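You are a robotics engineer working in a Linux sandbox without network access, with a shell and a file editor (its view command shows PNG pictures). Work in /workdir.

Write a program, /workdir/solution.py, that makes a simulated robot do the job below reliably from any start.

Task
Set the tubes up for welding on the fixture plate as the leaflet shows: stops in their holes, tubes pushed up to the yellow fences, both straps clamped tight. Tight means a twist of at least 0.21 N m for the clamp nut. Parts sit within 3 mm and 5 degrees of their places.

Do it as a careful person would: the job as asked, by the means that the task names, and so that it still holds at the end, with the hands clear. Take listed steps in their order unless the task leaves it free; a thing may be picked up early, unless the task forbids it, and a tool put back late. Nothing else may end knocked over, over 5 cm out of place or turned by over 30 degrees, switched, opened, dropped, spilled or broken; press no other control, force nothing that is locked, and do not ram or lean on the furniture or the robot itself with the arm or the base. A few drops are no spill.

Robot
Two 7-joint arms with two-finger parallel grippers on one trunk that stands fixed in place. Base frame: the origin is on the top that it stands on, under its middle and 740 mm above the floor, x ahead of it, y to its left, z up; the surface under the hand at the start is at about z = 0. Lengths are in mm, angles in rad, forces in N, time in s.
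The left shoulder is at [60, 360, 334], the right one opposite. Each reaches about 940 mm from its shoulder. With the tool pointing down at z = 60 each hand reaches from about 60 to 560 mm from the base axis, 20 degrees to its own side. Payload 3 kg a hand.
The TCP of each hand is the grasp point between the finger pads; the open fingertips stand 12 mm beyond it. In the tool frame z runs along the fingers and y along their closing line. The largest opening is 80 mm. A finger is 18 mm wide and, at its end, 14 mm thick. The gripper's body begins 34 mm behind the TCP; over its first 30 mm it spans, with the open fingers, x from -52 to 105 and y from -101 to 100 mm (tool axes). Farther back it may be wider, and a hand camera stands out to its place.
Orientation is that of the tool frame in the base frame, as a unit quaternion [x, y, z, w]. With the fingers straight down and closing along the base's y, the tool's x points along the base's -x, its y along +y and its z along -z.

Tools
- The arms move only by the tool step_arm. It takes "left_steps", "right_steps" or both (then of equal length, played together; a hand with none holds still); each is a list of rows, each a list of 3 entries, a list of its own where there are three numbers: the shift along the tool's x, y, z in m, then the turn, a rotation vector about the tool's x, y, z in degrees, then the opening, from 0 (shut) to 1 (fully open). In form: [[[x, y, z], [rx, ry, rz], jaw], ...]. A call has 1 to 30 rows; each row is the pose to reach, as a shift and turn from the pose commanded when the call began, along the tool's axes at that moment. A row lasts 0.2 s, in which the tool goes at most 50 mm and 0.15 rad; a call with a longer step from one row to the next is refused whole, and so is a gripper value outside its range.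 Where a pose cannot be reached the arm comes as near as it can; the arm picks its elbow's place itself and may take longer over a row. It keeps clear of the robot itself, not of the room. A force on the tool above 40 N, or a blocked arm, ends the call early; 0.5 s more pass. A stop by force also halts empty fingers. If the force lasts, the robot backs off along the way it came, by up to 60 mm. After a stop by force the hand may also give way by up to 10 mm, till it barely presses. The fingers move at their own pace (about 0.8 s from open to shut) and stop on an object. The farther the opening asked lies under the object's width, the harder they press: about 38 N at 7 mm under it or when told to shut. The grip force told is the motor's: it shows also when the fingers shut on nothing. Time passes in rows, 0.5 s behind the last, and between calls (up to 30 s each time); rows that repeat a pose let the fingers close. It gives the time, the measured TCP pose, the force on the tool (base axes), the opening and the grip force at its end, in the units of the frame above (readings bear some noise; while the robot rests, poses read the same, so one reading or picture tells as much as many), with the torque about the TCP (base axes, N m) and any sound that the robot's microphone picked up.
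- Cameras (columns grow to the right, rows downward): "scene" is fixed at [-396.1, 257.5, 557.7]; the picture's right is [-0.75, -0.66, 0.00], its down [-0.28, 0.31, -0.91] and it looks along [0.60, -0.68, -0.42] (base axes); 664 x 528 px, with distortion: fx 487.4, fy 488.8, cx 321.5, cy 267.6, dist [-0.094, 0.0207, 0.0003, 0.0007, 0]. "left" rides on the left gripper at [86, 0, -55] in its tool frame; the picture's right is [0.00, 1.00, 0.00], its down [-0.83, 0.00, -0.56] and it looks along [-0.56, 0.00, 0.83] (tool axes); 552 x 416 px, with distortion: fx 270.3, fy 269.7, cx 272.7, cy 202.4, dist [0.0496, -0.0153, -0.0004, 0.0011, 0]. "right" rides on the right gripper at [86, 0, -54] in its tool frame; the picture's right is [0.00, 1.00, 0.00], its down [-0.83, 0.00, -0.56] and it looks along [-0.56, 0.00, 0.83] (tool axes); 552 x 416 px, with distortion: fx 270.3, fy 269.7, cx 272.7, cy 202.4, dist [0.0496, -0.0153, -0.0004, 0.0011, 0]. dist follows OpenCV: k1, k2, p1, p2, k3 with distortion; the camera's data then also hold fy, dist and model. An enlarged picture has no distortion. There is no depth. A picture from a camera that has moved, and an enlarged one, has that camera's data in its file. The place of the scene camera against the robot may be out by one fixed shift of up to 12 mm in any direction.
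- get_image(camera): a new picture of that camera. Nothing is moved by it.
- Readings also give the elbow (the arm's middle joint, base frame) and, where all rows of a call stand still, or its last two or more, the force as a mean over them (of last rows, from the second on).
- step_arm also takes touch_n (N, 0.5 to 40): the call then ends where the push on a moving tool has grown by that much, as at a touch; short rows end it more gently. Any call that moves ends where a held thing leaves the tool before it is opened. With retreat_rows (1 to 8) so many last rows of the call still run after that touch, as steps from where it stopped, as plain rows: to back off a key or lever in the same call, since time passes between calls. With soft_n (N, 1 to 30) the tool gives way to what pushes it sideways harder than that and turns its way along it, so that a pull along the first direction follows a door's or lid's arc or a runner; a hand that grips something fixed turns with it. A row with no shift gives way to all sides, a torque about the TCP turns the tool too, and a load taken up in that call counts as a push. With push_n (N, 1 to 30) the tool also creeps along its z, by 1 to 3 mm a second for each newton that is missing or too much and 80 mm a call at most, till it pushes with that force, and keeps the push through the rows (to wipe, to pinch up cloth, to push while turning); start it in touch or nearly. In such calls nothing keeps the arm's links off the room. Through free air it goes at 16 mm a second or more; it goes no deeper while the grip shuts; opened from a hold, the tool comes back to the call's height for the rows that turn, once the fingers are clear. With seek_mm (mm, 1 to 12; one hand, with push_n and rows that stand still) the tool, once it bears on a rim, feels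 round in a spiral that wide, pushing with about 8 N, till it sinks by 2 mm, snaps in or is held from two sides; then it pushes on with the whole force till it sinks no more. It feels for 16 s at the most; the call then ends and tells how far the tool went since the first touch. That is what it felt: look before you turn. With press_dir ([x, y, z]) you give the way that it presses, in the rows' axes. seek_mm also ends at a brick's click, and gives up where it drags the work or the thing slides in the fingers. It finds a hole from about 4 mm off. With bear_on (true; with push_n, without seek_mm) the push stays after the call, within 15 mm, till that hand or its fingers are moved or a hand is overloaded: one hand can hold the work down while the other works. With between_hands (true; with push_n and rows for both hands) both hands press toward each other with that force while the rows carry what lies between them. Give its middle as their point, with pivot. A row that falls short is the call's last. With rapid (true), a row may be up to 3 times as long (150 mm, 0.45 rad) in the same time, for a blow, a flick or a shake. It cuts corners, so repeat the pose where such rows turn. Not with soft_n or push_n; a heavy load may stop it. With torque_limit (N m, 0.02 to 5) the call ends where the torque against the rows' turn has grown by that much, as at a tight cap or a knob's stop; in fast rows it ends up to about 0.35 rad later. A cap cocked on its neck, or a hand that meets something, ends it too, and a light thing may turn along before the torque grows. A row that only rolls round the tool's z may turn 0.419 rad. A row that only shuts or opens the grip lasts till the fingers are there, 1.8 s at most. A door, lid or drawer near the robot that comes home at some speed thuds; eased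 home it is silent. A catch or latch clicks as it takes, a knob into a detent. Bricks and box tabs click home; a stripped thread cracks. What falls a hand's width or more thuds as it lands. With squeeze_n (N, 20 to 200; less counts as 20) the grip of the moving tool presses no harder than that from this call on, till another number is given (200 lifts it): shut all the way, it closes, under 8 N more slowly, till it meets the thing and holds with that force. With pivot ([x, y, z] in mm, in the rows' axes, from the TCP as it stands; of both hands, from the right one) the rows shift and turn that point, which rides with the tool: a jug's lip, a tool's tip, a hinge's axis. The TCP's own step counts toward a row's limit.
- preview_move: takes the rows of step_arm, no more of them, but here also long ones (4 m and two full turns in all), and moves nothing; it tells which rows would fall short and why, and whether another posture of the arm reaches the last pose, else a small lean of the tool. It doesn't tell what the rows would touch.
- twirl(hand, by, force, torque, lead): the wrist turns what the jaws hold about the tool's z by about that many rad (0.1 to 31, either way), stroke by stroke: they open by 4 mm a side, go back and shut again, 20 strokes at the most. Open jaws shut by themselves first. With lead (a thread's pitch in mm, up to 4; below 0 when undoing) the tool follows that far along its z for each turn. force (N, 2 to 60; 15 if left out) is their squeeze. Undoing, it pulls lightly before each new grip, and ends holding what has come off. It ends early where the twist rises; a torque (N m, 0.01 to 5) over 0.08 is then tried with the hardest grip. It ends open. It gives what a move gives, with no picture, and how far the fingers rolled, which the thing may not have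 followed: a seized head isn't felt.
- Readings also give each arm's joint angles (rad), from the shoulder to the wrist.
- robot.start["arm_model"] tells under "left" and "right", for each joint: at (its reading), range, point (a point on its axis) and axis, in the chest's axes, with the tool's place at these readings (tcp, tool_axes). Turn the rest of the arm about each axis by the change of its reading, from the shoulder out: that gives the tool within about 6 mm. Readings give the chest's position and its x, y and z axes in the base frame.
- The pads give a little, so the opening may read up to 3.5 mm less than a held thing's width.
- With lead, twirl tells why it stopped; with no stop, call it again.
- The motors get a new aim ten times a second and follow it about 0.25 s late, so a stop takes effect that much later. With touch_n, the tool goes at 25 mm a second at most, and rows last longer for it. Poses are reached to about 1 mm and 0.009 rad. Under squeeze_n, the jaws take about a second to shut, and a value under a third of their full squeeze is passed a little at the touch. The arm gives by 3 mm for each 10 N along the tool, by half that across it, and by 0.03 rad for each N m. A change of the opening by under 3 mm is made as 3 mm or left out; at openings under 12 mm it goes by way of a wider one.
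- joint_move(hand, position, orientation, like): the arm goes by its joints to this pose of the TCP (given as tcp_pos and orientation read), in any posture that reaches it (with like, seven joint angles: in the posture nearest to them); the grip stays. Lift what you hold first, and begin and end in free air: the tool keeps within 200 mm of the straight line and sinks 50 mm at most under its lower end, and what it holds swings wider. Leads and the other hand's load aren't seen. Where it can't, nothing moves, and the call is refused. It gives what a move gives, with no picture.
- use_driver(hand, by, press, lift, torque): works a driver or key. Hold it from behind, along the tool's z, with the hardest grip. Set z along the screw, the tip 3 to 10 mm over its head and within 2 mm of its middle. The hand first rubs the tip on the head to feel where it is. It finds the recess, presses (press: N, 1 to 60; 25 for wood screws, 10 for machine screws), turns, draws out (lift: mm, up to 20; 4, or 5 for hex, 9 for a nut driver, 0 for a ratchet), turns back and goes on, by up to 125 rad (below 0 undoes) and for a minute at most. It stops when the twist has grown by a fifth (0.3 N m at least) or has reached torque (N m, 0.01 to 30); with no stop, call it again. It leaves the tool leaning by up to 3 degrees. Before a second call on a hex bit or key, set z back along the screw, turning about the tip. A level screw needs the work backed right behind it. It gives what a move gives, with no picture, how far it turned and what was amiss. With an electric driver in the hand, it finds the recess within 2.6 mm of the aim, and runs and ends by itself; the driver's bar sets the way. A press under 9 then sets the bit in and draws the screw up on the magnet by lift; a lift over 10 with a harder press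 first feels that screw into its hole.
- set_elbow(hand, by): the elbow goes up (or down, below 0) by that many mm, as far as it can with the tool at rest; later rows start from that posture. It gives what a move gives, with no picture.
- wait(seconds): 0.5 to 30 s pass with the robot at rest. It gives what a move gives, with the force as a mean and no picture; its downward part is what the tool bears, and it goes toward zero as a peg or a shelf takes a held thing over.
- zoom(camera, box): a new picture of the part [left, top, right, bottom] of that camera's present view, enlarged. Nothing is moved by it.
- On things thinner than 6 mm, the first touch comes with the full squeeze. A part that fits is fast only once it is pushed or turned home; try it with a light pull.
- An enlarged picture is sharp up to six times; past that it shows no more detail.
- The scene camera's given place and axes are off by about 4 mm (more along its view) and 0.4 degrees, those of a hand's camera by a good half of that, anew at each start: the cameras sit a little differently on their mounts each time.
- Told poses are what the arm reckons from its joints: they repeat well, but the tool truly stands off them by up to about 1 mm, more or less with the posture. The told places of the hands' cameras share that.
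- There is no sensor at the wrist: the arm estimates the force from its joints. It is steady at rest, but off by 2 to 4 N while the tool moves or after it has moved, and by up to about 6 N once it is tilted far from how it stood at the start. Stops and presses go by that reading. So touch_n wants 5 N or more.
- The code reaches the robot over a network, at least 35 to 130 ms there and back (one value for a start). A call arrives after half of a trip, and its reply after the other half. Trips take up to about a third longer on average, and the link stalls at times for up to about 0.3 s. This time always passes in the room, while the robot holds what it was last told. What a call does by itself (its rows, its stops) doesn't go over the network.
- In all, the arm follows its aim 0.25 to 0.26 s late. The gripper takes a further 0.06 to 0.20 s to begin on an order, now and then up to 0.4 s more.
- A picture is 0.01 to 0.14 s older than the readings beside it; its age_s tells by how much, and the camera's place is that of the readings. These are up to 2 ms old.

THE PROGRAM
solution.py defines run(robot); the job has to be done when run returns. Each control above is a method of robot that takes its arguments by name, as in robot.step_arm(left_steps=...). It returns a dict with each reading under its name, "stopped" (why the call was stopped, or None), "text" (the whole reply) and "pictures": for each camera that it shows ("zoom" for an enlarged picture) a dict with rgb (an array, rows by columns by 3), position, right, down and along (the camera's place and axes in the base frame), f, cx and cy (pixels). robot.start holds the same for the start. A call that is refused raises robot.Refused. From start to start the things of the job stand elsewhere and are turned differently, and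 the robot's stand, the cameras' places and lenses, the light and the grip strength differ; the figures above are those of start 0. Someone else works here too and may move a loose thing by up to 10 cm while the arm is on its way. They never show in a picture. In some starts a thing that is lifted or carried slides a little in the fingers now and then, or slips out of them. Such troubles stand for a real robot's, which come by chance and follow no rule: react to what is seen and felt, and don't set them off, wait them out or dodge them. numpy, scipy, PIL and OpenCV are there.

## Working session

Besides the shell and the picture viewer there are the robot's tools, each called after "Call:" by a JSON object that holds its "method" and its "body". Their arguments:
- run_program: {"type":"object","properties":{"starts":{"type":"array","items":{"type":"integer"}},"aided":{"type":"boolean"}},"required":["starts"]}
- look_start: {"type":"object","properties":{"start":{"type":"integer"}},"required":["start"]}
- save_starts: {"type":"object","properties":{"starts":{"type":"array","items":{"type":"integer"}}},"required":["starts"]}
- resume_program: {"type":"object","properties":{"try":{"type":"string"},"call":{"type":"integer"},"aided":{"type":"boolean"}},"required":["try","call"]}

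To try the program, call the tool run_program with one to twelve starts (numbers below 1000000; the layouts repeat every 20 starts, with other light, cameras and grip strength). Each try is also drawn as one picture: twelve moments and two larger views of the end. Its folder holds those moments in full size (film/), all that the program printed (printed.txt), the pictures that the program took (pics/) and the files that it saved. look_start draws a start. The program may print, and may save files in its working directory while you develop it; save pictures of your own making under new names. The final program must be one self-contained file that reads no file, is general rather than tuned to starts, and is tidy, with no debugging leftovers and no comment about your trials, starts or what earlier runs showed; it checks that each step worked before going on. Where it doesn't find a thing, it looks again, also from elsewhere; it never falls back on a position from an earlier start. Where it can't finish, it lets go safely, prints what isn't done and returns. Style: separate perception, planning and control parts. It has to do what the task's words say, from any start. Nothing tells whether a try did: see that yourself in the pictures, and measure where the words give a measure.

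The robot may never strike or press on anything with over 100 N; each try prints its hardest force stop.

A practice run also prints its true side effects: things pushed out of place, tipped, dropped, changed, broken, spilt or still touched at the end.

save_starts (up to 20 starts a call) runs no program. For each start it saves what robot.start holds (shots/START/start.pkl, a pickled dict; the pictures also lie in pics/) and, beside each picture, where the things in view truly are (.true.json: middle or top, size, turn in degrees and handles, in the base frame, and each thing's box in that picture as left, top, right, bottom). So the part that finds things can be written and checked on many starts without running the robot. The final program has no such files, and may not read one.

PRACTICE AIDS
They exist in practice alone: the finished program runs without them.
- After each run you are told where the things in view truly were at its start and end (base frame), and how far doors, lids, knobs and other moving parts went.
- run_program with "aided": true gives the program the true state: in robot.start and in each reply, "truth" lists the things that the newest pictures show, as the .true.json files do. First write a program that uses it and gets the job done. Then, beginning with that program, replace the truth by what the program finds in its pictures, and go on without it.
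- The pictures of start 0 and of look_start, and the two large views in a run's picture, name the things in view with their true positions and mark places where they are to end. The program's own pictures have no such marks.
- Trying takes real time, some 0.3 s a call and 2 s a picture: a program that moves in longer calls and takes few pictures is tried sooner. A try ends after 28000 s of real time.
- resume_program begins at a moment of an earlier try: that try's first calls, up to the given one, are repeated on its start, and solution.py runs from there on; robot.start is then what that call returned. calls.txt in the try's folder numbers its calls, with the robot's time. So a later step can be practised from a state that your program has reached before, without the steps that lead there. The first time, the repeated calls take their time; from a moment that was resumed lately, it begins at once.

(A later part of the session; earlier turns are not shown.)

```bash
cd /workdir && sed -n 1,330p src/50_handling.py
```

```text
# ======================================================================================
# Planning: grips, and the hand's ways to them
# ======================================================================================

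PAD_MIDDLE = 3.0         # beyond the TCP
LEAST_ROOM = 1.2
EASY_ROOM = 6.0
CRAMPED = 5.0            # the cost from which a stroke is likely to knock something
DRAG_OPENING = 40.0
DRAG_LENGTHS = (15, 25, 37, 50, 65, 80, 100, 120, 150)
DRAG_PITCHES = (0, 15, -15, -22, 30, -30, -38, 42)
BENCH_FRICTION = 0.7     # at the most
LAG = 5.0                # by which a dragged or swept part may stay behind
STRAP_LEVER = 62.0       # from its stud to where a strap is pushed round
STEEPEST = np.cos(np.radians(67))
RIGHTING = ((-36, -5), (-33, -7), (-40, -5), (56, 5), (53, 7), (61, 5))      # slant, offset
PLAYS = (16.0, 10.0, 6.0)                        # by which the jaws may be wider than a part
EXITS = ((55, 0), (32, 30), (40, 0), (9, 48))    # first up, then back along the fingers
TUCK = ((-3.4, 19.5, 4), (0.5, 19.5, 4), (0.7, 19, 0), (0, 17, 0))      # along, height, slant


@dataclass
class Grip:
    tool: Pose               # in the part's frame
    cost: float


@dataclass
class Station:
    """A working pose of the tool, and the straight way to it from a hovering pose."""
    way: list
    opening: float
    postures: np.ndarray     # at the hovering pose
    costs: np.ndarray        # of each posture
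    label: object = None

    @property
    def cost(self):
        return self.costs.min()

    @property
    def tool(self):
        return self.way[-1]

    def moved(self, motion):
        return [motion @ pose for pose in self.way]


@dataclass
class Transfer:
    part: Part
    grip: Grip
    pick: Station
    place: Station

    @property
    def cost(self):
        return self.grip.cost + self.pick.cost + self.place.cost


@dataclass
class Stroke:
    """A part is pushed or dragged; the way is hover, start, end and the way back up."""
    part: Part
    station: Station
    target: Pose
    is_drag: bool = False

    @property
    def cost(self):
        return self.station.cost


@dataclass
class Raking:
    """A round part is swept out with the end of a tube, which is picked up for that."""
    rake: Transfer
    stroke: Stroke

    @property
    def part(self):
        return self.stroke.part


def cheapest(plans):
    return min(filter(None, plans), key=lambda plan: plan.cost, default=None)


def pad_pose(point, yaw, pitch):
    """The tool pose that has the middle of the pads at the point."""
    return Pose(point, tool_axes(yaw, pitch)) @ Pose((0, 0, -PAD_MIDDLE))


def lowest_tip(pitch):
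    """How far the fingertips reach below the middle of the pads."""
    return 9 * (np.cos(pitch) + abs(np.sin(pitch)))


def tip_pose(point, yaw, pitch):
    """The tool pose that has the lower edge of the fingertips, or their flat end, at the point."""
    return Pose(point, tool_axes(yaw, pitch)) @ Pose((9 * np.sign(pitch), 0, -FINGER_REACH))


NUT_GRIP = Pose((0, 0, 11.5), tool_axes(0))      # so high that the fingertips clear the strap
RAKE_SLANT = np.radians(30)
RAKE_GRIP = Grip(pad_pose((18, 0, lowest_tip(RAKE_SLANT) - 4.5), 0, RAKE_SLANT), 0.0)
RAKE_TIP = LONG_TUBE.half * (-1, 0, -1)


def stop_grips(roughly):
    """From above, at a slant that stands a lying stop up, from the side, and end on."""
    for degrees, (rise, cost) in itertools.product((0, 15, -15, 28, -25, -32, 40, 48),
                                                   ((3, 0), (7, 0.8), (10, 2))):
        yield Grip(pad_pose((0, 0, rise), 0, np.radians(degrees)), cost + abs(degrees) / 25)
    for (degrees, aside), rise in itertools.product(RIGHTING, (7, 10)):
        yield Grip(pad_pose((aside, 0, rise), 0, np.radians(degrees)), rise / 3)
    spots = ((3, 0), (3, -4), (7, 0)) if roughly else [(3, 0)]
    for degrees, (rise, along) in itertools.product((90, -90, 70, -70, 110, -110, 135), spots):
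        yield Grip(pad_pose((np.sign(degrees) * rise, 0, along), 0, np.radians(degrees)),
                   1 + abs(abs(degrees) - 90) / 25 + (rise - along) / 3)
    if roughly:
        end_on = Pose((0, 0, -PIN_LENGTH / 2), turn_about(0, np.pi / 2))
        for yaw, aside, degrees in itertools.product((0, np.pi), (0, 4, -4), (0, 30)):
            yield Grip(end_on @ pad_pose((aside, 0, 3), yaw, np.radians(degrees)),
                       4 + abs(aside) / 4 + degrees / 25)


def nut_grips(roughly):
    pitches = np.radians((0, 18, -18, 35, 50) if roughly else [0])
    for gap, pitch in itertools.product((2, 4), pitches):
        yield Grip(pad_pose((0, 0, lowest_tip(pitch) + gap - NUT.half[2]), 0, pitch),
                   gap / 2 - 1 + 3 * abs(pitch))


def bar_grips(kind):
    depths = ((10, 0),) if kind is STRAP else ((17, 0), (12, 0.8), (8, 2))
    farthest = 40 if kind is LONG_TUBE else 36
    for (depth, cost), offset, degrees in itertools.product(
            depths, (-farthest, -24, -12, 0, 12, 24, farthest), (0, 15, -15, 30)):
        pitch = np.radians(degrees)
        end_unseen = kind is SHORT_TUBE and offset + kind.half[0] > CAMERA_PLACE[0] - 6
        yield Grip(pad_pose((offset, 0, kind.half[2] - depth + lowest_tip(pitch)), 0, pitch),
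                   cost + (offset / 20) ** 2 + abs(degrees) / 12 + end_unseen)


@lru_cache(None)
def grips_of(kind, roughly=False):
    """The ways to hold a part, the best first; more will do if it is only to be set aside."""
    grips = (stop_grips(roughly) if kind is STOP else nut_grips(roughly) if kind is NUT
             else bar_grips(kind))
    palm, solids = as_balls(PALM_POINTS), Part(kind, Pose()).solids
    return sorted((grip for grip in grips if load_clearance([grip.tool], palm, solids)[0] > 5),
                  key=lambda grip: grip.cost)


def is_steep(tool):
    return -tool.R[2, 2] > STEEPEST and abs(tool.R[2, 1]) < 0.2


def between(poses, spacing):
    """Poses along the straight lines through the given ones."""
    out = [poses[0]]
    for a, b in zip(poses, poses[1:]):
        twist = a.twist_to(b)
        count = int(np.linalg.norm(twist[:3]) / spacing) + 1
        out += [a.nudged(twist * (k + 1) / count) for k in range(count)]
    return out


def load_clearance(tools, load, solids):
    return clearance(carried(load, np.array([t.p for t in tools]),
                             np.array([t.R for t in tools])), solids)


def ways_to(tool, opening, solids, load, rise=0.0):
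    """Free ways from a hovering pose to the tool pose; what is held comes down the last bit."""
    for up, back in EXITS:
        above = tool.shifted(max(up, rise) * UP)
        way = [above @ Pose((0, 0, -back)), above, tool] if back else [above, tool]
        path = between(way, 7)
        room = hand_clearance(path, opening, solids)
        if room[0] < 10 or room.min() < LEAST_ROOM:
            continue
        if hand_clearance(path, opening, ROBOT_SOLIDS).min() < 0:
            continue
        if len(load):
            room = load_clearance(between(way[:-1], 7), load, solids + ROBOT_SOLIDS[1:])
            if room[0] < 4 or room.min() < 2:
                continue
        yield way


def pushed(bar, line, spot):
    """Where a bar ends that is pushed up to a line, squarely or at one spot near an end."""
    near, far = sorted(line.inverse()(bar.ends), key=lambda end: abs(end[0] - (spot or 0)))
    along = (near[0] + far[0]) / 2
    pivot = far + 0.2 * (near - far)
    slope = 0.0 if spot is None else pivot[1] / (pivot[0] - spot)
    return line @ Pose((along, slope * (along - (spot or 0)), 0), rot_z(slope))


def tipping(bar, spot, way):
    """By how much a spot on a bar's top is too far ahead to draw it that way without a roll."""
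    across, (_, width, height) = bar.pose.R[:, 1], bar.kind.size
    lead = np.sign(way @ across) * (spot - bar.pose.p) @ across
    return max(lead + BENCH_FRICTION * height * abs(way @ across) - width / 2, 0)


def tucking(tool, held, plate):
    """Tool poses on the way down to the given one, with a short tube in the fingers.

    Its far end goes in first and is put against the far tube; then the near end follows.
    """
    edge = Pose(tool(held.pose.p), plate.R) @ Pose(SHORT_TUBE.half * (1, 0, -1))
    on_plate = edge.shifted((plate.p[2] - edge.p[2]) * UP)
    return [on_plate @ Pose((along, 0, height), rot_y(np.radians(degrees))) @ edge.inverse() @ tool
            for along, height, degrees in TUCK]


def posture_costs(joints, room):
    return 0.6 * awkwardness(joints) + 2.0 * (1 - np.minimum(room, 30) / 30) ** 2


class Planner:
    """Finds grips and ways for the jobs of the hand among the things of a scene."""

    def __init__(self, scene, failed=()):
        self.scene = scene
        self.failed = list(failed)   # tool poses that did not work out

    def doubt(self, tool):
        return sum(4.0 for other in self.failed if np.linalg.norm(other.p - tool.p) < 12
                   and np.trace(other.R.T @ tool.R) > 2.9)

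    def station(self, options, width, solids, load=NO_LOAD, rise=0.0, worst=np.inf):
        """The best of the options (tool pose, cost, label) for jaws round a part that wide."""
        options = [o for o in options if is_steep(o[0])]
        if options:
            outside = hand_clearance([o[0] for o in options], width + PLAYS[-1], ROBOT_SOLIDS)
            options = [o for o, room in zip(options, outside) if room >= 0]
        ranked = []
        for narrowness, play in enumerate(PLAYS):
            if not options:
                break
            tools = [o[0] for o in options]
            room = hand_clearance(tools, width + play, solids)
            beside = hand_clearance([t.shifted(4.5 * UP) for t in tools], width + play, solids)
            for (tool, cost, label), a, b in zip(options, room, beside):
                if a >= LEAST_ROOM:
                    cost += 0.4 * narrowness + 0.6 * max(EASY_ROOM - b, 0) + self.doubt(tool)
                    ranked.append((cost, tool, width + play, label))
            options = [o for o, b in zip(options, beside) if b < EASY_ROOM]
        best, tried = None, set()
        for cost, tool, opening, label in sorted(ranked, key=lambda r: r[0]):
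            if cost >= (min(best.cost - 0.3, worst) if best else worst):
                break
            if id(tool) in tried or not len(postures_along([tool], solids)[0]):
                tried.add(id(tool))
                continue
            for detour, way in enumerate(ways_to(tool, opening, solids, load, rise)):
                tried.add(id(tool))
                joints, room = postures_along(between(way, 30), solids + ROBOT_SOLIDS)
                if len(joints):
                    costs = cost + 0.2 * detour + posture_costs(joints, room)
                    if best is None or costs.min() < best.cost:
                        best = Station(way, opening, joints, costs, label)
                    break
        return best if best and best.cost < worst else None

    def picking(self, part, grip, worst=np.inf, askew=False):
        """Jaws that come askew to a lying stop turn it as they shut."""
        load = Part(part.kind, grip.inverse()).balls
        poses = [(Pose(part.pose.p, rot_z(angle) @ part.pose.R), 5 * abs(angle))
                 for angle in ((0.2, -0.2, 0.4, -0.4) if askew else [0])]
        options = [(pose @ turn @ grip, cost, None)
                   for pose, cost in poses for turn in part.kind.turns]
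        return self.station(options, span(part.kind, grip) + 8 * askew, self.scene.solids(part),
                            load, 0.0, worst)

    def placing(self, part, grip, targets, worst=np.inf):
        """Targets are pairs of a pose for the part and its cost; the label is the pose taken."""
        load = Part(part.kind, grip.inverse()).balls
        options = [(target @ turn @ grip, cost, target @ turn)
                   for target, cost in targets for turn in part.kind.turns]
        return self.station(options, span(part.kind, grip), self.scene.solids(part),
                            load, 30.0, worst)

    def transfer(self, parts, targets, roughly=False, askew=False):
        """The best way to bring one of the parts to one of the targets in a single grip."""
        best = None
        for grip in grips_of(parts[0].kind, roughly):
            worst = best.cost - 0.3 - grip.cost if best else np.inf
            if worst <= 0:
                break
            picks = [(part, self.picking(part, grip.tool, worst, askew)) for part in parts]
            picks = [(part, pick) for part, pick in picks if pick]
            if picks:
                part, pick = min(picks, key=lambda pair: pair[1].cost)
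                place = self.placing(part, grip.tool, targets, worst - pick.cost)
                if place:
                    best = Transfer(part, grip, pick, place)
        return best

    def turning(self, nut):
        """The station at a nut's seat from which the hand can roll the farthest."""
        solids, found = self.scene.solids(nut), []
        for turn in NUT.turns[::2]:
            tool = self.scene.plate @ nut.seat @ turn @ NUT_GRIP
            station = self.station([(tool, 0.0, None)], NUT.width, solids, rise=30)
            if station:
                few, way = np.argsort(station.costs)[:4], between(station.way, 30)
                joints = station.postures[few]
                for last, tool in zip(way, way[1:]):
                    joints = follow(joints, last, tool)
                spans = [np.ptp(roll_range(q, station.opening, self.scene.furniture))
                         for q in joints]
                found.append(replace(station, postures=station.postures[few],
                                     costs=station.costs[few] + 6 / np.clip(spans, 0.1, 3.3)))
        return min(found, key=lambda station: station.cost, default=None)

    def viewing(self, point, distance, yaws, pitches, solids):
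        """The best station from which the camera looks at a point; early options are preferred."""
        best = None
        for (i, yaw), (j, pitch) in itertools.product(enumerate(yaws), enumerate(pitches)):
            cost = 0.7 * i + 0.5 * j
            if best and cost >= best.cost:
                continue
            axes = tool_axes(np.radians(yaw), np.radians(pitch))
```

```bash
cd /workdir && export OMP_NUM_THREADS=1 && sed -n 330,450p src/50_handling.py; sed -n 82,112p src/80_job.py; python3 tools/dv.py 052_start240 68 69; grep -n "def fit_held" -A48 src/3*.py | cut -d- -f3- 
```

```text
            axes = tool_axes(np.radians(yaw), np.radians(pitch))
            look = axes @ CAMERA_ALONG
            tool = Pose(point - distance * look - axes @ CAMERA_PLACE, axes)
            if hand_clearance([tool], FULL_OPENING, solids + ROBOT_SOLIDS)[0] < 25:
                continue
            joints, room = postures_along([tool], solids + ROBOT_SOLIDS)
            costs = cost + posture_costs(joints, room)
            if len(joints) and (best is None or costs.min() < best.cost):
                best = Station([tool], FULL_OPENING, joints, costs)
        return best

    def stroking(self, part, target, options, opening, load=NO_LOAD):
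        """The best of the options (tool pose at the start, cost) to move a part in a line."""
        motion = target.p - part.pose.p
        others = self.scene.solids(part)
        parts = [solid for other in self.scene.parts if other is not part for solid in other.solids]
        best = None
        for start, cost in sorted(options, key=lambda option: option[1]):
            if best and cost > best.cost - 0.3:
                break
            end = start.shifted(motion)
            if (hand_clearance([start, end], opening, others).min() < 2
                    or hand_clearance([start, end], opening, ROBOT_SOLIDS).min() < 0
                    or hand_clearance([start.shifted(2 * UP)], opening, part.solids)[0] < 1.5):
                continue
            for up, back in EXITS[:2]:
                before, after, away = start.shifted(up * UP), end.shifted(up * UP), Pose(-back * UP)
                way = [before @ away, before, start, end, after, after @ away]
                path = between(way, 7)
                room = hand_clearance(path, opening, others).min()
                if len(load):
                    room = min(room, load_clearance(path, load, others + ROBOT_BASES).min(),
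                               load_clearance(path, load, parts).min() - EASY_ROOM)
                if room < 2 or hand_clearance(path, opening, ROBOT_SOLIDS).min() < 0:
                    continue
                joints, free = postures_along(between(way, 30), others + ROBOT_SOLIDS)
                costs = (cost + 0.6 * max(EASY_ROOM - room, 0) + self.doubt(start)
                         + posture_costs(joints, free))
                if len(joints) and (best is None or costs.min() < best.cost):
                    best = Station(way, opening, joints, costs)
                break
        return best and Stroke(part, best, target)

    def shoving(self, part, axis, travel, spots=None, opening=0.0):
        """The fingers push a bar along its axis 0 or 1; early spots on its face are preferred."""
        half, sign = part.kind.half, np.sign(travel)
        if spots is None:
            spots = half[0] * np.array([0, .18, -.18, .36, -.36, .55, -.55]) if axis else (0, 3, -3)
        way, across = sign * part.pose.R[:, axis], part.pose.R[:, 1 - axis]
        heading, options = np.arctan2(way[1], way[0]), []
        tips = finger_points(opening)
        for quarter, degrees, height in itertools.product(
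                range(0, 4, 2 if opening else 1), (0, 15, -15, 30, -30, 45, 55),
                range(7, part.kind.size[2] - 4, 7)):
            axes = tool_axes(heading + quarter * np.pi / 2, np.radians(degrees))
            points = tips @ axes.T
            lowest = points[:, 2].min()
            front = (points[points[:, 2] < lowest + 2 * half[2] - height] @ way).max()
            for (rank, spot), gap in itertools.product(enumerate(spots), (9, 4)):
                p = (part.pose.p + spot * across - (half[axis] + front + gap) * way
                     + (height - half[2] - lowest) * UP)
                cost = 0.3 * rank + abs(degrees) / 20 + (height > 7) * 0.4 + (gap < 9) * 1.0
                options.append((Pose(p, axes), cost, gap))
        best = cheapest(self.stroking(part, part.pose.shifted((abs(travel) + gap) * way),
                                      [o[:2] for o in options if o[2] == gap], opening)
                        for gap in (9, 4))
        return best and replace(best, target=part.pose.shifted(abs(travel) * way))

    def backing(self, tube):
        """A push that brings the near tube toward its stops, but not against either of them.

        Spread fingers push in its middle; where one end is well ahead, shut ones push the other.
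        """
        gaps, plate = self.scene.gaps_at_stops(tube), self.scene.plate
        slope = (gaps[0] - gaps[1]) / (STOP_SEATS[0].p[1] - STOP_SEATS[1].p[1])
        is_even = gaps.min() > 0.2 * np.ptp(gaps) + 0.2
        pushes = [(0, 66), (20, 66), (-20, 66), (0, 36)] if is_even else []
        pushes += [(np.copysign(spot, slope), 0) for spot in (118, 125)]
        planner = Planner(self.scene.without([tube]), self.failed)
        for spot, opening in pushes:
            gap = gaps.mean() + slope * spot + abs(slope) * (opening / 2 + FINGER_THICKNESS)
            travel = gap - (0.0 if opening else 0.1 * max(gaps.min(), 0))
            square = Part(LONG_TUBE, plate @ BACKED_UP.shifted((gap, 0, 0)))
            stroke = travel > 0.2 and planner.shoving(square, 1, travel, [spot], opening)
            if stroke:
                target = pushed(tube, stroke.target, None if opening else spot)
                return Stroke(tube, stroke.station, target)
        return None

    def squaring(self, strap):
        """A push near an end that turns a strap about its stud, toward its place."""
        turn = np.clip(wrap(self.scene.plate.yaw - strap.pose.yaw, np.pi), -0.35, 0.35)
        target = Pose(strap.pose.p, rot_z(strap.pose.yaw + turn))
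        planner, strokes = Planner(self.scene.without([strap]), self.failed), []
        for side in (1, -1):
            travel = side * (STRAP_LEVER + FINGER_THICKNESS) * np.tan(turn)
            square = Part(STRAP, target @ Pose((0, -travel, 0)))
            strokes.append(planner.shoving(square, 1, travel, [side * STRAP_LEVER]))
        stroke = cheapest(strokes)
        return stroke and Stroke(strap, stroke.station, target)

    def can_pick(self, part, easily=True):
        """Whether one of the best grips fits with room to spare, or else any grip at all."""
        kind, solids = part.kind, self.scene.solids(part)
        play, room, worst, few = (PLAYS[1], EASY_ROOM, 4, 8) if easily else (PLAYS[2], 2.5, 9, None)
        grips = [(grip.tool, [t for t in (part.pose @ turn @ grip.tool for turn in kind.turns)
                              if is_steep(t) and t.R[2, 2] < -0.8])
                 for grip in grips_of(kind, not easily)]
        for grip, tools in [pair for pair in grips if pair[1]][:few]:
            raised = [tool.shifted(4.5 * UP) for tool in tools]
            if (hand_clearance(raised, span(kind, grip) + play, solids).max() >= room
                    and self.picking(part, grip, worst)):
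                return True
        return False

    def can_seat(self, kind, seat):
        return any(self.placing(Part(kind, seat), grip.tool, [(self.scene.plate @ seat, 0.0)])
                   for grip in grips_of(kind))

    def escapes(self, part, lengths, ways, easily=True):
        """Straight, free moves that end where the part can be picked, as ways and lengths."""
            motion = Pose(part.pose.p - planned.p)
        if np.trace(motion.R) < 2.9:
            raise Misfit(f"{part} lies otherwise than it seemed")
        way = station.moved(motion)
        self.check_way(way, station, part)
        return way

    def pick(self, transfer):
        part = transfer.part
        way = self.hover_over(part, transfer.pick)
        if self.hand.descend(way) > SEATED:
            self.planner.failed.append(way[-1])
            raise Trouble(f"the fingers met something beside {part}")
        off = self.hand.pose.twist_to(way[-1]) * (1, 0, 1, 0, 1, 0)
        self.hand.grasp(part.kind, Pose().nudged(off) @ transfer.grip.tool.inverse())
        self.scene.parts.remove(part)
        self.hand.withdraw()
        if self.hand.was_stopped("passed its limit"):
            self.planner.failed.append(way[-1])
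            self.hand.way_out = way[-2::-1]
            self.hand.sink(way[-1], step=3)
            self.let_go(transfer.pick, part.pose)
            raise Trouble(f"{part} does not come up")

    def carry(self, targets, station=None, exactly=True):
        """Brings the held part over one of the targets; returns the way down and the station."""
        hand, scene = self.hand, self.scene
        for _ in range(3):
            station = station or self.planner.placing(hand.held, hand.held.pose.inverse(), targets)
            if station is None:
                break
src/35_survey.py:457:def fit_held(part, views):
    """Fits a part between the jaws, where it may have sunk, and a bar may have sagged.

    One picture tells its distance poorly, so unless it has clearly slid, the part is taken
    to sit as it was gripped.
    """
    closing = views[0].tool.R[:, 1]
    across = unit(np.cross(closing, UP))
    axes = np.c_[across, closing, np.cross(across, closing)]
    firm = fit_lengthwise(part, views, [], (0.6, 0.5, 1.2, 0.008, 0.01, 0.008), 6.0, axes)
    freedom = (0.6, 0.5, 4, 0.008, 0.01 if part.kind.is_round else 0.1, 0.008)
    sunk = [Part(part.kind, part.pose.shifted(-drop * UP)) for drop in (0, 8)]
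    slid = max((fit_part(other, views, [], freedom, 6.0, axes) for other in sunk),
               key=lambda fit: fit.match)
    return slid if slid.match > firm.match + 0.3 else firm


def find_bare_bench(views, scene):
    """Points on a grid round which the bench top, or a loose part that lay on it, was seen."""
    lain_on = footprint([s for part in scene.loose() for s in part.solids], 8, 10)
    top = (wood_map(views)[0] | lain_on) & (MAP_Y < scene.plate.p[1] + WORK_WIDTH - 150)
    top = cv2.erode(top.astype(np.uint8), disc(60 / CELL)) > 0
    return map_points(0)[::12, ::12][top[::12, ::12]]
```

View /workdir/v/t.png

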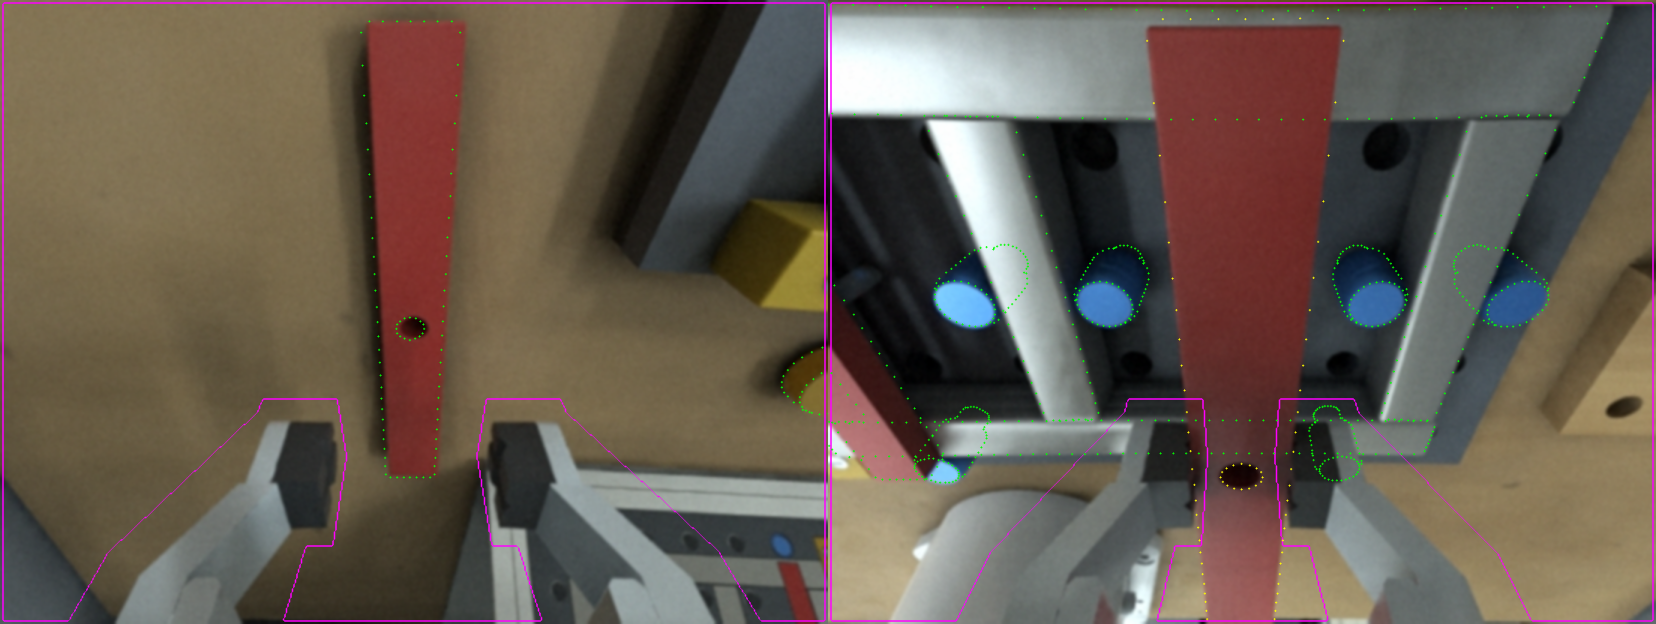

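```bash
cd /workdir && sed -n 450,613p src/50_handling.py; cat tools/ck.py tools/tp.py
```

```text
        """Straight, free moves that end where the part can be picked, as ways and lengths."""
        others = self.scene.solids(part)[1:] + ROBOT_BASES
        least = np.minimum(clearances(part.balls[None], others)[0] - 0.5, 8.0 if easily else 3.0)
        planner = Planner(self.scene.without([part]))
        for length, way in itertools.product(lengths, ways):
            swept = part.balls + np.linspace(0, length, 8)[1:, None, None] * np.r_[way, 0]
            ends = [Part(part.kind, part.pose.shifted(way * far)) for far in (length - LAG, length)]
            if ((clearances(swept, others) >= least).all() and ends[1].pose.p[0] > 30
                    and self.scene.is_on_plate(part) == self.scene.is_on_plate(ends[1])
                    and all(planner.can_pick(end, easily) for end in ends)):
                yield way, length

    def drawing(self, part, shift):
        """The fingertips press on a part's top and draw it along; on a bar they are spread."""
        is_round, middle = part.kind.is_round, part.pose.p
        top = Pose((*middle[:2], part.top), rot_z(part.heading))
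        if is_round:
            spots = [(0, 0), (4, 0), (-4, 0), (0, 4), (0, -4)]
        else:
            alongs = (0, 60, -60, 85, -85) if part.seat is NEAR_TUBE_SEAT else (0, 15)
            spots = itertools.product(alongs, range(-6, 7, 2))
        options = []
        for turn, (x, y), pitch in itertools.product(part.kind.turns[::1 + is_round], spots,
                                                     np.radians(DRAG_PITCHES)):
            tool = top @ turn @ tip_pose((x, y, 0), np.pi / 2, pitch)
            spot = top(turn((x, y, 0)))
            risk = 0.0 if is_round or not pitch else tipping(part, spot, unit(shift))
            options.append((tool, 3 * abs(pitch) + abs(x) / 30 + abs(y) / 6 + risk / 2))
        stroke = self.stroking(part, part.pose.shifted(shift), options,
                               0.0 if is_round else DRAG_OPENING)
        return stroke and replace(stroke, is_drag=True)

    def closing_up(self, bar, travel):
        """Moves a bar sideways up to something firm; by its top if it is cramped behind it."""
        stroke = self.shoving(bar, 1, travel)
        if stroke and stroke.cost < CRAMPED:
            return stroke
        return self.drawing(bar, (travel + np.copysign(LAG, travel)) * bar.pose.R[:, 1])

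    def dragging(self, part):
        """Draws a part to where it can be gripped; a stop only on its side, and lengthwise."""
        degrees = (90, -90, 60, -60, 120, -120, 30, -30, 150, -150, 0, 180)
        if part.kind is STOP:
            degrees = (0, 180, 20, -20, 160, -160) if part.is_lying else ()
        ways = rot_z(part.heading + np.radians(degrees))[..., 0]
        return first(self.drawing(part, way * length)
                     for easily in ((True, False) if part.kind.is_round else [True])
                     for way, length in self.escapes(part, DRAG_LENGTHS, ways, easily))

    def sweeping(self, part):
        """A stroke with the low end of a held tube, for a round part out of the hand's reach."""
        grip = RAKE_GRIP.tool
        load, tip = Part(LONG_TUBE, grip.inverse()).balls, grip.inverse()(RAKE_TIP)
        ways = [way for way in circle(24) if way[0] > -0.1 or part.pose.p[0] > 300]
        for way, length in self.escapes(part, (45, 70, 95, 120, 150), ways):
            options = []
            for side, overlap, skew, degrees, gap in itertools.product(
                    (1, -1), range(-8, 21, 4), (0, 12, -12), (0, 5, -5, -10), (8, 4)):
                face = rot_z(np.radians(skew)) @ way
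                yaw = np.arctan2(face[1], face[0]) - side * np.pi / 2
                axes = tool_axes(yaw, np.radians(degrees))
                behind = ((part.pose.p - part.balls[:, :3]) @ face).max() + part.kind.half[0]
                point = (part.pose.p - (behind + gap + LONG_TUBE.half[1]) * face
                         + overlap * side * np.cross(UP, face))
                tool = Pose((*point[:2], part.bottom + 4) - axes @ tip, axes)
                if load_clearance([tool], load, self.scene.solids() + ROBOT_BASES)[0] > 2:
                    cost = abs(overlap - 8) / 3 + abs(skew) / 12 + abs(degrees) / 10 + (gap < 8)
                    options.append((tool, cost))
            target = part.pose.shifted(way * (length + 8))
            stroke = self.stroking(part, target, options, LONG_TUBE.width, load)
            if stroke:
                return stroke
        return None

    def raking(self, part):
        """The sweep with a long tube, which is then put back where it lay."""
        for tube in self.scene.loose(LONG_TUBE):
            pick = self.picking(tube, RAKE_GRIP.tool)
            if pick:
                put_back = replace(pick, label=pick.tool @ RAKE_GRIP.tool.inverse())
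                stroke = self.sweeping(part)
                return stroke and Raking(Transfer(tube, RAKE_GRIP, pick, put_back), stroke)
        return None

    def toppling(self, strap):
        """A rising push that lays a strap flat which stands on its edge."""
        length, width, thickness = STRAP.size
        axes = rot_z(strap.pose.yaw)
        standing = Part(replace(STRAP, size=(length, thickness, width)), Pose(strap.pose.p, axes))
        planner, options = Planner(self.scene.without([strap]), self.failed), []
        for side in (1, -1):
            fallen = strap.turned(axes).pose.shifted(side * (width + thickness) / 2 * axes[:, 1])
            room = clearance(Part(STRAP, fallen).balls[None], planner.scene.solids()[1:])[0]
            stroke = planner.shoving(standing, 1, side * 15)
            if stroke:
                stroke.station.way[3] = stroke.station.way[3].shifted(18 * UP)
                options.append((stroke.cost - min(room, 20) / 5,
                                Stroke(strap, stroke.station, fallen)))
        return min(options, key=lambda option: option[0])[1] if options else None

    def free_places(self, part, count=6):
        """Poses on the bare bench at which a part can be set down, with their costs."""
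        kind, solids = part.kind, self.scene.solids(part)[1:] + ROBOT_SOLIDS
        turns = [rot_z(0), ACROSS] if not kind.is_round else [np.eye(3)]
        lift = (self.scene.floor + resting_height(kind)) * UP
        poses = [Pose(p + lift, turn) for p in self.scene.bare for turn in turns]
        balls = np.array([Part(kind, pose).balls for pose in poses])
        room = np.minimum(clearance(balls, solids), balls[..., 0].min(1))
        headroom = clearance(np.array([[(*pose.p[:2], 160, 90)] for pose in poses]), solids)
        middle = self.scene.plate((-50, -110, 0))
        costs = (np.array([np.linalg.norm(pose.p - middle) for pose in poses]) / 200
                 + (FAR - room) / 15 + (FAR - headroom) / 40)
        chosen = []
        for k in np.argsort(costs):
            if len(chosen) < count and room[k] > 25 and headroom[k] > 20 and all(
                    np.linalg.norm(poses[k].p - poses[j].p) > 45 for j in chosen):
                chosen.append(k)
        return [(poses[k], costs[k] - costs[chosen[0]]) for k in chosen]

    def lying_places(self, part):
        """Free places for a stop on its side, turned so that it can be stood up from there."""
        planner = Planner(self.scene.without([part]))
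        lowered = (STOP.half[0] - resting_height(STOP)) * UP
        grips = [pad_pose((aside, 0, 7), 0, np.radians(degrees))
                 for degrees, aside in RIGHTING[::3]]
        places = [(Pose(pose.p + lowered, lying_axes(heading)), cost)
                  for pose, cost in self.free_places(part, 4)
                  for heading in np.arange(8) * np.pi / 4]
        return [(pose, cost) for pose, cost in places
                if any(planner.picking(Part(STOP, pose), grip, 5.0) for grip in grips)]

    def resting_places(self, part):
        """Lists of free places for a part; a stop is rather stood up than laid down."""
        yield self.free_places(part)
        if part.kind is STOP:
            yield self.lying_places(part)

    def freeing(self, part, depth=2):
        """The next errand that helps a part out into the open."""
        if part.kind is STRAP and not part.is_upright:
            return self.toppling(part)
        transfer = first(self.transfer([part], places, True, askew)
                         for askew in sorted({False, part.is_lying})
                         for places in self.resting_places(part))
        if transfer or not depth:
            return transfer
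        near = sorted((other for other in self.scene.movable() if other is not part),
                      key=lambda other: other.solids[0].distance(part.balls[:, :3]).min()
                      + 20 * (other.seat is not None))
        removals = [few for count in range(4) for few in itertools.combinations(near[:3], count)]
        removals.append(near[:5])
        for last_resort, removed in itertools.product(range(1 + part.kind.is_round), removals):
            trial = Planner(self.scene.without(removed), self.failed)
            if last_resort:
                errand = (not self.scene.is_on_plate(part) and trial.raking(part)
                          or removed and trial.can_pick(part, easily=False) or trial.dragging(part))
            else:
                errand = (removed and trial.can_pick(part)
                          or not part.kind.is_round and trial.dragging(part))
            if errand and removed:
                errand = first(self.freeing(other, depth - 1) for other in removed)
            if errand:
                return errand
        return None
import sys,pickle,time,glob; sys.path.insert(0,'/workdir'); sys.path.insert(0,'/workdir/tools')
import core; from core import *
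np.set_printoptions(precision=2,suppress=True,linewidth=170)
_SEATS=STOP_SEATS+[FAR_TUBE_SEAT,NEAR_TUBE_SEAT]+SHORT_TUBE_SEATS+STRAP_SEATS+NUT_SEATS
def ck(run,n):
    d=pickle.load(open(glob.glob(f'/workdir/runs/{run}*')[0]+f'/ck{n}.pkl','rb')); sc=Scene(); S=lambda l:[Solid(Pose(*p),h,r) for p,h,r in l]
    sc.plate=Pose(*d['plate']); sc.furniture=S(d['furniture']); sc.clutter=S(d['clutter']); sc.bench=d['bench']; sc.bare=d['bare']
    sc.parts=[Part(KINDS[k],Pose(*p),None if s is None else _SEATS[s],*dn) for k,p,s,*dn in d['parts']]
    return sc
def _pitch(t): return round(float(np.degrees(np.arccos(-t.R[2,2].clip(-1,1))*np.sign(t.R[2,0]))))
def tl(t): return '(%.0f,%.0f,%.0f y%d p%d)'%(*t.p,np.degrees(np.arctan2(-t.R[0,1],t.R[1,1])),_pitch(t))
def targets(sc,seat): return [(sc.plate@seat.shifted(s),c) for s,c in drop_points(seat)]
import re,sys,pickle,time,glob; sys.path.insert(0,'/workdir')
from core import *
exec(open('/workdir/exp/truth.py').read())
np.set_printoptions(precision=1,suppress=True,linewidth=170)
def load_views(fs,mount=np.zeros(6),w=None):
    ps=[pickle.load(open(f,'rb')) for f in fs]; w=wood_chroma(ps[0]) if w is None else w
    return [View(p,Pose(p['tool_p'],p['tool_R']),np.array(p['q']),p['opening'],w,Calibration()) for p in ps]
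def draw(v,parts=(),solids=(),k=2):
    im=cv2.resize(v.rgb[:,:,::-1].clip(0,255).astype(np.uint8),None,fx=k,fy=k,interpolation=cv2.INTER_CUBIC)
    m=cv2.resize(v.open,None,fx=k,fy=k); im[(m>0.2)&(m<0.8)]=(255,0,255)
    def dots(P,c):
        for u in (v.project(P)+0.5)*k-0.5:
            if 0<=u[0]<im.shape[1]-1 and 0<=u[1]<im.shape[0]-1: im[int(u[1]+.5),int(u[0]+.5)]=c
    for p in parts: dots(part_edges(p,v.eye).points,(0,255,0))
    for s in solids:
        h=np.minimum(s.half,2000)
        for kx in range(3):
            for a,b in itertools.product((1,-1),(1,-1)):
                P=np.zeros((200,3)); P[:,kx]=np.linspace(-1,1,200); P[:,(kx+1)%3]=a; P[:,(kx+2)%3]=b; dots(s.pose(P*h),(0,255,255))
    return im
def survey(s):
    d=sorted(glob.glob(f'/workdir/data2/{s}'))[-1]; num=lambda f:int(re.findall(r'\d+',f)[-1])
    t0=time.time(); A=load_views(sorted(glob.glob(d+'/[sc]*.pkl'),key=num)); V=A[:6]; th=pickle.load(open(f'/workdir/data/{int(s)%20}/things.pkl','rb')); T=true_scene(th)
    plate=find_plate(V); mount,plate=calibrate(A,plate); ms=[measure_holes(v,plate,fixture_solids(plate),2) for v in A[6:]]; n='%.2f'%max(np.abs((m-plate(k)).mean(0)).max() if len(k) else 9 for k,m in ms)
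    sc=Scene(plate); sc.bench=find_bench(V); blk=find_block(V,plate)
    sc.furniture=fixture_solids(plate)+wall_solids(sc.bench)+[blk]
    lf=find_leaflets(V,sc.bench,sc.furniture+ROBOT_BASES); sc.furniture+=lf; t1=time.time()
    sc.parts=find_parts(V,sc); t2=time.time()
    sc.clutter=find_clutter(V,sc.bench,sc.solids()[1:]+ROBOT_BASES)
    tl=[x for x in T.furniture if abs(x.half[2]-153)<1]
    print(s,'t %.0f %.0f %.0f'%(t1-t0,t2-t1,time.time()-t2),'n',n,'plate',plate.p-T.plate.p,'wall %.1f back %.0f'%(sc.bench[1][0]-T.bench[1][0],sc.bench[0][1]-T.bench[0][1]),'blk',(blk.pose.p-T.furniture[10].pose.p)[:2],
      'leaf',[((x.pose.p-min(tl,key=lambda y:np.linalg.norm(y.pose.p-x.pose.p)).pose.p)[:2].round().astype(int).tolist(),int(x.half[1]*2)) for x in lf[::2]],end=' ')
    errs=[]; used=set()
    for t in T.parts:
        c=[p for p in sc.parts if p.kind is t.kind and np.linalg.norm(p.pose.p-t.pose.p)<9]
        if not c: print('\n   MISSING',t,end=''); continue
        used.add(c[0]); errs.append(np.linalg.norm(c[0].pose.p-t.pose.p))
        if t.kind is STOP and c[0].pose.R[:,2]@t.pose.R[:,2]<0.97: print('\n   AXIS',t,c[0].pose.R[:,2],end='')
    for p in sc.parts:
        if p not in used: print('\n   EXTRA',p,p.pose.p[2].round(),end='')
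    print(' err %.1f'%max(errs),'clutter',[(*c.pose.p[:2].round().astype(int).tolist(),*(np.array(c.half)*2).astype(int).tolist()) for c in sc.clutter if c.pose.p[1]<plate.p[1]+330],flush=True)
    return A,sc
if __name__=='__main__':
    for s in sys.argv[1:]:
        V,sc=survey(s)
    cv2.imwrite('/workdir/v/t.png',cv2.resize(np.vstack([np.hstack([draw(V[i],sc.parts,sc.furniture+sc.clutter+ROBOT_BASES) for i in r]) for r in ((0,1),(2,3),(4,5))]),None,fx=0.7,fy=0.7,interpolation=cv2.INTER_AREA))
```

```bash
cd /workdir && sed -n 95,356p src/30_views.py
```

```text
        return cv2.resize(coarse, (columns, rows)) > 0.9

    @property
    def eye(self):
        return self.camera.p

    def project(self, points):
        local = (points - self.eye) @ self.camera.R
        xy = local[..., :2] / np.maximum(local[..., 2:], 0.05 * np.abs(local).sum(-1)[..., None])
        x, y = np.moveaxis(np.clip(xy, -1.3, 1.3), -1, 0)
        k1, k2, p1, p2, _ = self.distortion
        r2 = x * x + y * y
        bend = np.stack([2 * p1 * x * y + p2 * (r2 + 2 * x * x),
                         2 * p2 * x * y + p1 * (r2 + 2 * y * y)], -1)
        return (xy * (1 + k1 * r2 + k2 * r2 * r2)[..., None] + bend) * self.focal + self.centre

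    def rays(self, pixels):
        """Directions through the pixels, in the camera's own axes."""
        xy = ((np.asarray(pixels, float) - self.centre) / self.focal).reshape(-1, 1, 2)
        xy = cv2.undistortPoints(xy, np.eye(3), self.distortion).reshape(-1, 2)
        return np.c_[xy, np.ones(len(xy))]

    def sample(self, points, *images):
        """The images' values at a two-dimensional array of points; zero outside the picture."""
        pixels = self.project(points).astype(np.float32)
        return [cv2.remap(image, pixels, None, cv2.INTER_LINEAR) for image in images]

    def pixel_size(self, points):
        return np.linalg.norm(points - self.eye, axis=-1) / self.focal[0]

    def sees(self, points, solids):
        """Which points are in the picture, with neither fingers nor solids before them."""
        seen = self.sample(points[None], self.open)[0][0] > 0.99
        back = self.eye - points[seen]
        seen[seen] = free_run(points[seen], unit(back), solids) > np.linalg.norm(back, axis=1)
        return seen

    def clear_of(self, solids, floor=0.0):
        """The mask of the picture where it looks past fingers and solids down to a level."""
        def reaches_floor(ways):
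            run = np.minimum(free_run(self.eye[None], ways, solids), 5000)
            return self.eye[2] + run * ways[:, 2] < floor + 0.5
        return cv2.erode(self.mask_of(reaches_floor) * self.open, np.ones((3, 3)))


def on_level(camera, rays, z):
    """Where the rays of a camera meet the level z."""
    rays = rays @ camera.R.T
    return camera.p + rays * ((z - camera.p[2]) / rays[:, 2:])


def free_run(starts, directions, solids):
    """How far each ray runs before it meets one of the solids."""
    run = np.full(len(directions), np.inf)
    for solid in solids:
        half = np.array(solid.half)
        start, way = (starts - solid.pose.p) @ solid.pose.R, directions @ solid.pose.R + 1e-9
        a, b = (-half - start) / way, (half - start) / way
        enter, leave = np.maximum(np.minimum(a, b).max(1), 0.5), np.maximum(a, b).min(1)
        if solid.rounding:
            flat = (way[:, :2] ** 2).sum(1)
            nearest = np.clip(-(start[:, :2] * way[:, :2]).sum(1) / flat, enter, leave)
            miss = np.linalg.norm(start[:, :2] + nearest[:, None] * way[:, :2], axis=1)
            leave = np.where(miss < half[0], leave, -1)
        run = np.where(enter < leave, np.minimum(run, enter), run)
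    return run


@dataclass
class Edges:
    """Points on edges, with the direction across each edge as the eye sees it."""
    points: np.ndarray
    across: np.ndarray       # away from the thing
    outer: np.ndarray        # whether the background lies beyond the edge

    def __getitem__(self, chosen):
        return Edges(self.points[chosen], self.across[chosen], self.outer[chosen])

    @staticmethod
    def joined(pieces):
        return Edges(*(np.concatenate([getattr(piece, name) for piece in pieces])
                       for name in ("points", "across", "outer")))


def edge_piece(frame, eye, points, along, away, outer):
    """Edge points given in a frame, from the direction along the edge and one away from it."""
    across = unit(np.cross(along, points - frame.inverse()(eye)))
    across = across * np.sign((across * away).sum(-1, keepdims=True) + 1e-9)
    return Edges(frame(points), across @ frame.R.T, np.broadcast_to(outer, len(points)))


def circle(count):
    angles = np.arange(count) * 2 * np.pi / count
    return np.c_[np.cos(angles), np.sin(angles), np.zeros(count)]


def turned_edges(frame, eye, profile):
    """The outline of a convex turned shape and the rim of its top; profile lists (r, z) upward."""
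    local, radial, pieces = frame.inverse()(eye), circle(28), []
    slopes = [(b[1] - a[1], a[0] - b[0]) for a, b in zip(profile, profile[1:])]
    normals = [unit(r * radial + z * UP) for r, z in [(0, -1), *slopes, (0, 1)]]
    for k, (radius, z) in enumerate(profile):
        points = radius * radial + z * UP
        below, above = (((local - points) * n).sum(1) > 0 for n in normals[k:k + 2])
        outer = below != above
        away = np.where(outer[:, None], normals[k] + normals[k + 1], radial)
        piece = edge_piece(frame, eye, points, np.cross(UP, radial), away, outer)
        pieces.append(piece[outer | (above & (k == len(profile) - 1))])
    (radius, low), (_, high) = profile[:2]
    if np.hypot(*local[:2]) > radius:
        spread = np.arccos(radius / np.hypot(*local[:2]))
        for angle in np.arctan2(local[1], local[0]) + np.array([spread, -spread]):
            away = rot_z(angle)[:, 0]
            line = radius * away + np.outer(np.arange(low + 1.5, high - 1, 3), UP)
            pieces.append(edge_piece(frame, eye, line, UP, away, True))
    return Edges.joined(pieces)


def bar_edges(solid, eye):
    """The outline of a box."""
    half, local, axes, pieces = np.array(solid.half), solid.pose.inverse()(eye), np.eye(3), []
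    for k, a, b in itertools.product(range(3), (1, -1), (1, -1)):
        i, j = (k + 1) % 3, (k + 2) % 3
        if (a * local[i] > half[i]) != (b * local[j] > half[j]):
            away = a * axes[i] + b * axes[j]
            spots = np.linspace(-1, 1, (int(half[0] / 3), 7, 3)[k]) * (half[k] - 2)
            pieces.append(edge_piece(solid.pose, eye, away * half + np.outer(spots, axes[k]),
                                     axes[k], away, True))
    return Edges.joined(pieces)


def top_edges(solid, eye):
    """The edges of a tube's top; its sides mirror the bench and cannot be told from it."""
    (length, width, height), (x, y, _), pieces = solid.half, np.eye(3), []
    for side in (1, -1):
        line = np.outer(np.linspace(4 - length, length - 4, int(length / 3)), x)
        corner = (0, side * (width - TUBE_CORNER), height - TUBE_CORNER)
        pieces.append(edge_piece(solid.pose, eye, line + corner, x, side * y, True))
        line = np.outer(np.linspace(4 - width, width - 4, 7), y)
        pieces.append(edge_piece(solid.pose, eye, line + (side * length, 0, height), y, side * x,
                                 side * solid.pose.inverse()(eye)[0] < length))
    return Edges.joined(pieces)


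def bore_edges(frame, eye, radius, count=16):
    """The rim of a hole round the frame's origin."""
    radial = circle(count)
    return edge_piece(frame, eye, radius * radial, np.cross(UP, radial), -radial, False)


def part_edges(part, eye):
    kind, solids = part.kind, part.solids
    if kind is STOP:
        pieces = []
        for profile, other in zip(STOP_PROFILES, solids[::-1]):
            piece = turned_edges(part.pose, eye, profile)
            beyond = piece.points + 1.5 * piece.across
            way = unit(eye - beyond)
            hidden = np.isfinite(free_run(beyond - 60 * way, way, [other]))
            pieces.append(piece[~hidden | (~piece.outer & (other is solids[1]))])
    elif kind is NUT:
        pieces = [turned_edges(part.pose, eye, NUT_PROFILE)]
    else:
        pieces = [(bar_edges if kind is STRAP else top_edges)(solids[0], eye)]
    if kind.bore and part.is_upright:
        pieces.append(bore_edges(part.pose @ Pose(kind.half[2] * UP), eye, kind.bore / 2))
    return Edges.joined(pieces)


def find_edges(view, edges, colour, reach):
    """How far across from each expected edge the picture has one, and whether it has one."""
    pixel = np.maximum(view.pixel_size(edges.points), SOFT_OUTLINE * (colour == "blue"))
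    count = int(np.clip(2 * reach / np.median(pixel), 5, 60))
    steps = np.arange(-count - 4, count + 5) / 2
    line = edges.points[:, None] + (pixel[:, None] * steps)[..., None] * edges.across[:, None]
    light, chroma, inside, free = view.sample(line, view.light, view.chroma,
                                              view.colours[colour or "steel"], view.open)
    slope = np.linalg.norm(light[:, 5:-3] - light[:, 3:-5], axis=-1)
    contrast = slope / (light[:, 4:-4].mean(-1) + 0.02)
    fitting = in_view = (free[:, :-8] > 0.99) & (free[:, 8:] > 0.99)
    if colour:
        ends = 1 - (0.6 if colour == "steel" else 0.9) * inside[:, 8:] * edges.outer[:, None]
        fitting = fitting * inside[:, :-8] * ends
    if colour not in (None, "steel"):
        change = np.linalg.norm(chroma[:, 5:-3] - chroma[:, 3:-5], axis=-1)
        glaring = (contrast * inside[:, :-8]).max(1) > np.maximum(GLARE, 6 * change.max(1))
        fitting[glaring] = (in_view * inside[:, :-8])[glaring]
        by_colour = edges.outer & ~glaring
        slope[by_colour], contrast[by_colour] = change[by_colour], 2 * change[by_colour]
    peak = np.zeros(slope.shape, bool)
    peak[:, 1:-1] = (slope[:, 1:-1] >= slope[:, :-2]) & (slope[:, 1:-1] >= slope[:, 2:])
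    strength = np.minimum(contrast, 0.7) * fitting * peak
    best = (strength * np.exp(-(steps[4:-4] * 2 / count) ** 2)).argmax(1).clip(1, 2 * count - 1)
    rows = np.arange(len(best))
    before, at, after = (slope[rows, best + d] for d in (-1, 0, 1))
    between_samples = np.clip((before - after) / (2 * (before - 2 * at + after) - 1e-9), -0.5, 0.5)
    return (best - count + between_samples) / 2 * pixel, strength[rows, best] > 0.055


@dataclass
class Fit:
    part: Part
    match: float             # the share of the outline in view that the pictures bear out
    seen: float              # the share of the outline that is in view, in the best picture
    ends: float = UNSEEN_ENDS    # as match, for the edges that fix a bar along its length


def fit_part(part, views, solids, freedom, reach, axes=None):
    """Moves a part till its outline matches the views.

    freedom holds standard deviations for shifts and turns along the axes given.
    """
    axes, freedom = np.eye(3) if axes is None else axes, np.array(freedom, float)
    pose, moved = part.pose, np.zeros(6)
    solids = [s for s in solids if s.distance(pose.p) < 350]
    for share in (1, 1, 0.6, 0.35, 0.2, 0):
        rows, gaps, found, sizes, outer, seen = [], [], [], [], [], 0.0
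        for view in views:
            edges = part_edges(Part(part.kind, pose), view.eye)
            pixel = view.pixel_size(edges.points)[:, None]
            visible = view.sees(edges.points + 2 * pixel * edges.across + 0.5 * UP, solids)
            visible &= view.sees(edges.points - 2 * pixel * edges.across, [])
            seen = max(seen, visible[edges.outer].mean())
            if visible.sum() >= 4:
                edges = edges[visible]
                gap, is_there = find_edges(view, edges, part.kind.colour, reach * share)
                rows.append(np.c_[edges.across @ axes,
                                  np.cross(edges.points - pose.p, edges.across) @ axes])
                gaps, found = gaps + [gap], found + [is_there]
                sizes, outer = sizes + [pixel[visible, 0]], outer + [edges.outer]
        if not rows:
            return Fit(part, 0.0, seen)
        rows, gaps, found, sizes, outer = map(np.concatenate, (rows, gaps, found, sizes, outer))
        noise, step = 0.25 + 0.6 * sizes, np.zeros(6)
        for narrowing in (1, 0.4, 0.2):
            width = noise + narrowing * reach * share + TUBE_SHEEN * (part.kind.colour == "steel")
            weight = found / noise ** 2 / (1 + ((gaps - rows @ step) / width) ** 2) ** 2 / 4
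            stiffness = rows.T @ (weight[:, None] * rows) + np.diag(1 / freedom ** 2)
            step = np.linalg.solve(stiffness, rows.T @ (weight * gaps) - moved / freedom ** 2)
        moved += step
        pose = Pose(pose.p + axes @ step[:3],
                    Rotation.from_rotvec(axes @ step[3:]).as_matrix() @ pose.R)
    close = found & (np.abs(gaps - rows @ step) < np.maximum(2.2 * noise, 1.1))
    fit = Fit(Part(part.kind, pose, part.seat), close[outer].mean() if outer.any() else 0.0, seen)
    lengthwise = rows[:, :3] @ axes.T @ pose.R[:, 0]
    ends = [close[end].mean() for end in (lengthwise > 0.3, lengthwise < -0.3) if end.sum() > 3]
    if ends and not part.kind.is_round and (part.seat is None or part.kind is LONG_TUBE):
        fit.ends = (np.mean(ends) + min(ends)) / 2
        fit.match = min(fit.match, 0.3 + fit.ends)
    return fit


def fit_lengthwise(part, *arguments):
    """As fit_part; a bar whose sides are found, but not its ends, is tried further along."""
    fit = fit_part(part, *arguments)
    if fit.ends < 0.55 and fit.match >= 0.3 + fit.ends:
        for along in (10, -10, 20, -20, 31, -31, 42, -42):
            shifted = replace(fit.part, pose=fit.part.pose @ Pose((along, 0, 0)))
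            other = fit_part(shifted, *arguments)
            if other.ends > 0.7 and other.match > fit.match + 0.1:
                return other
    return fit
```

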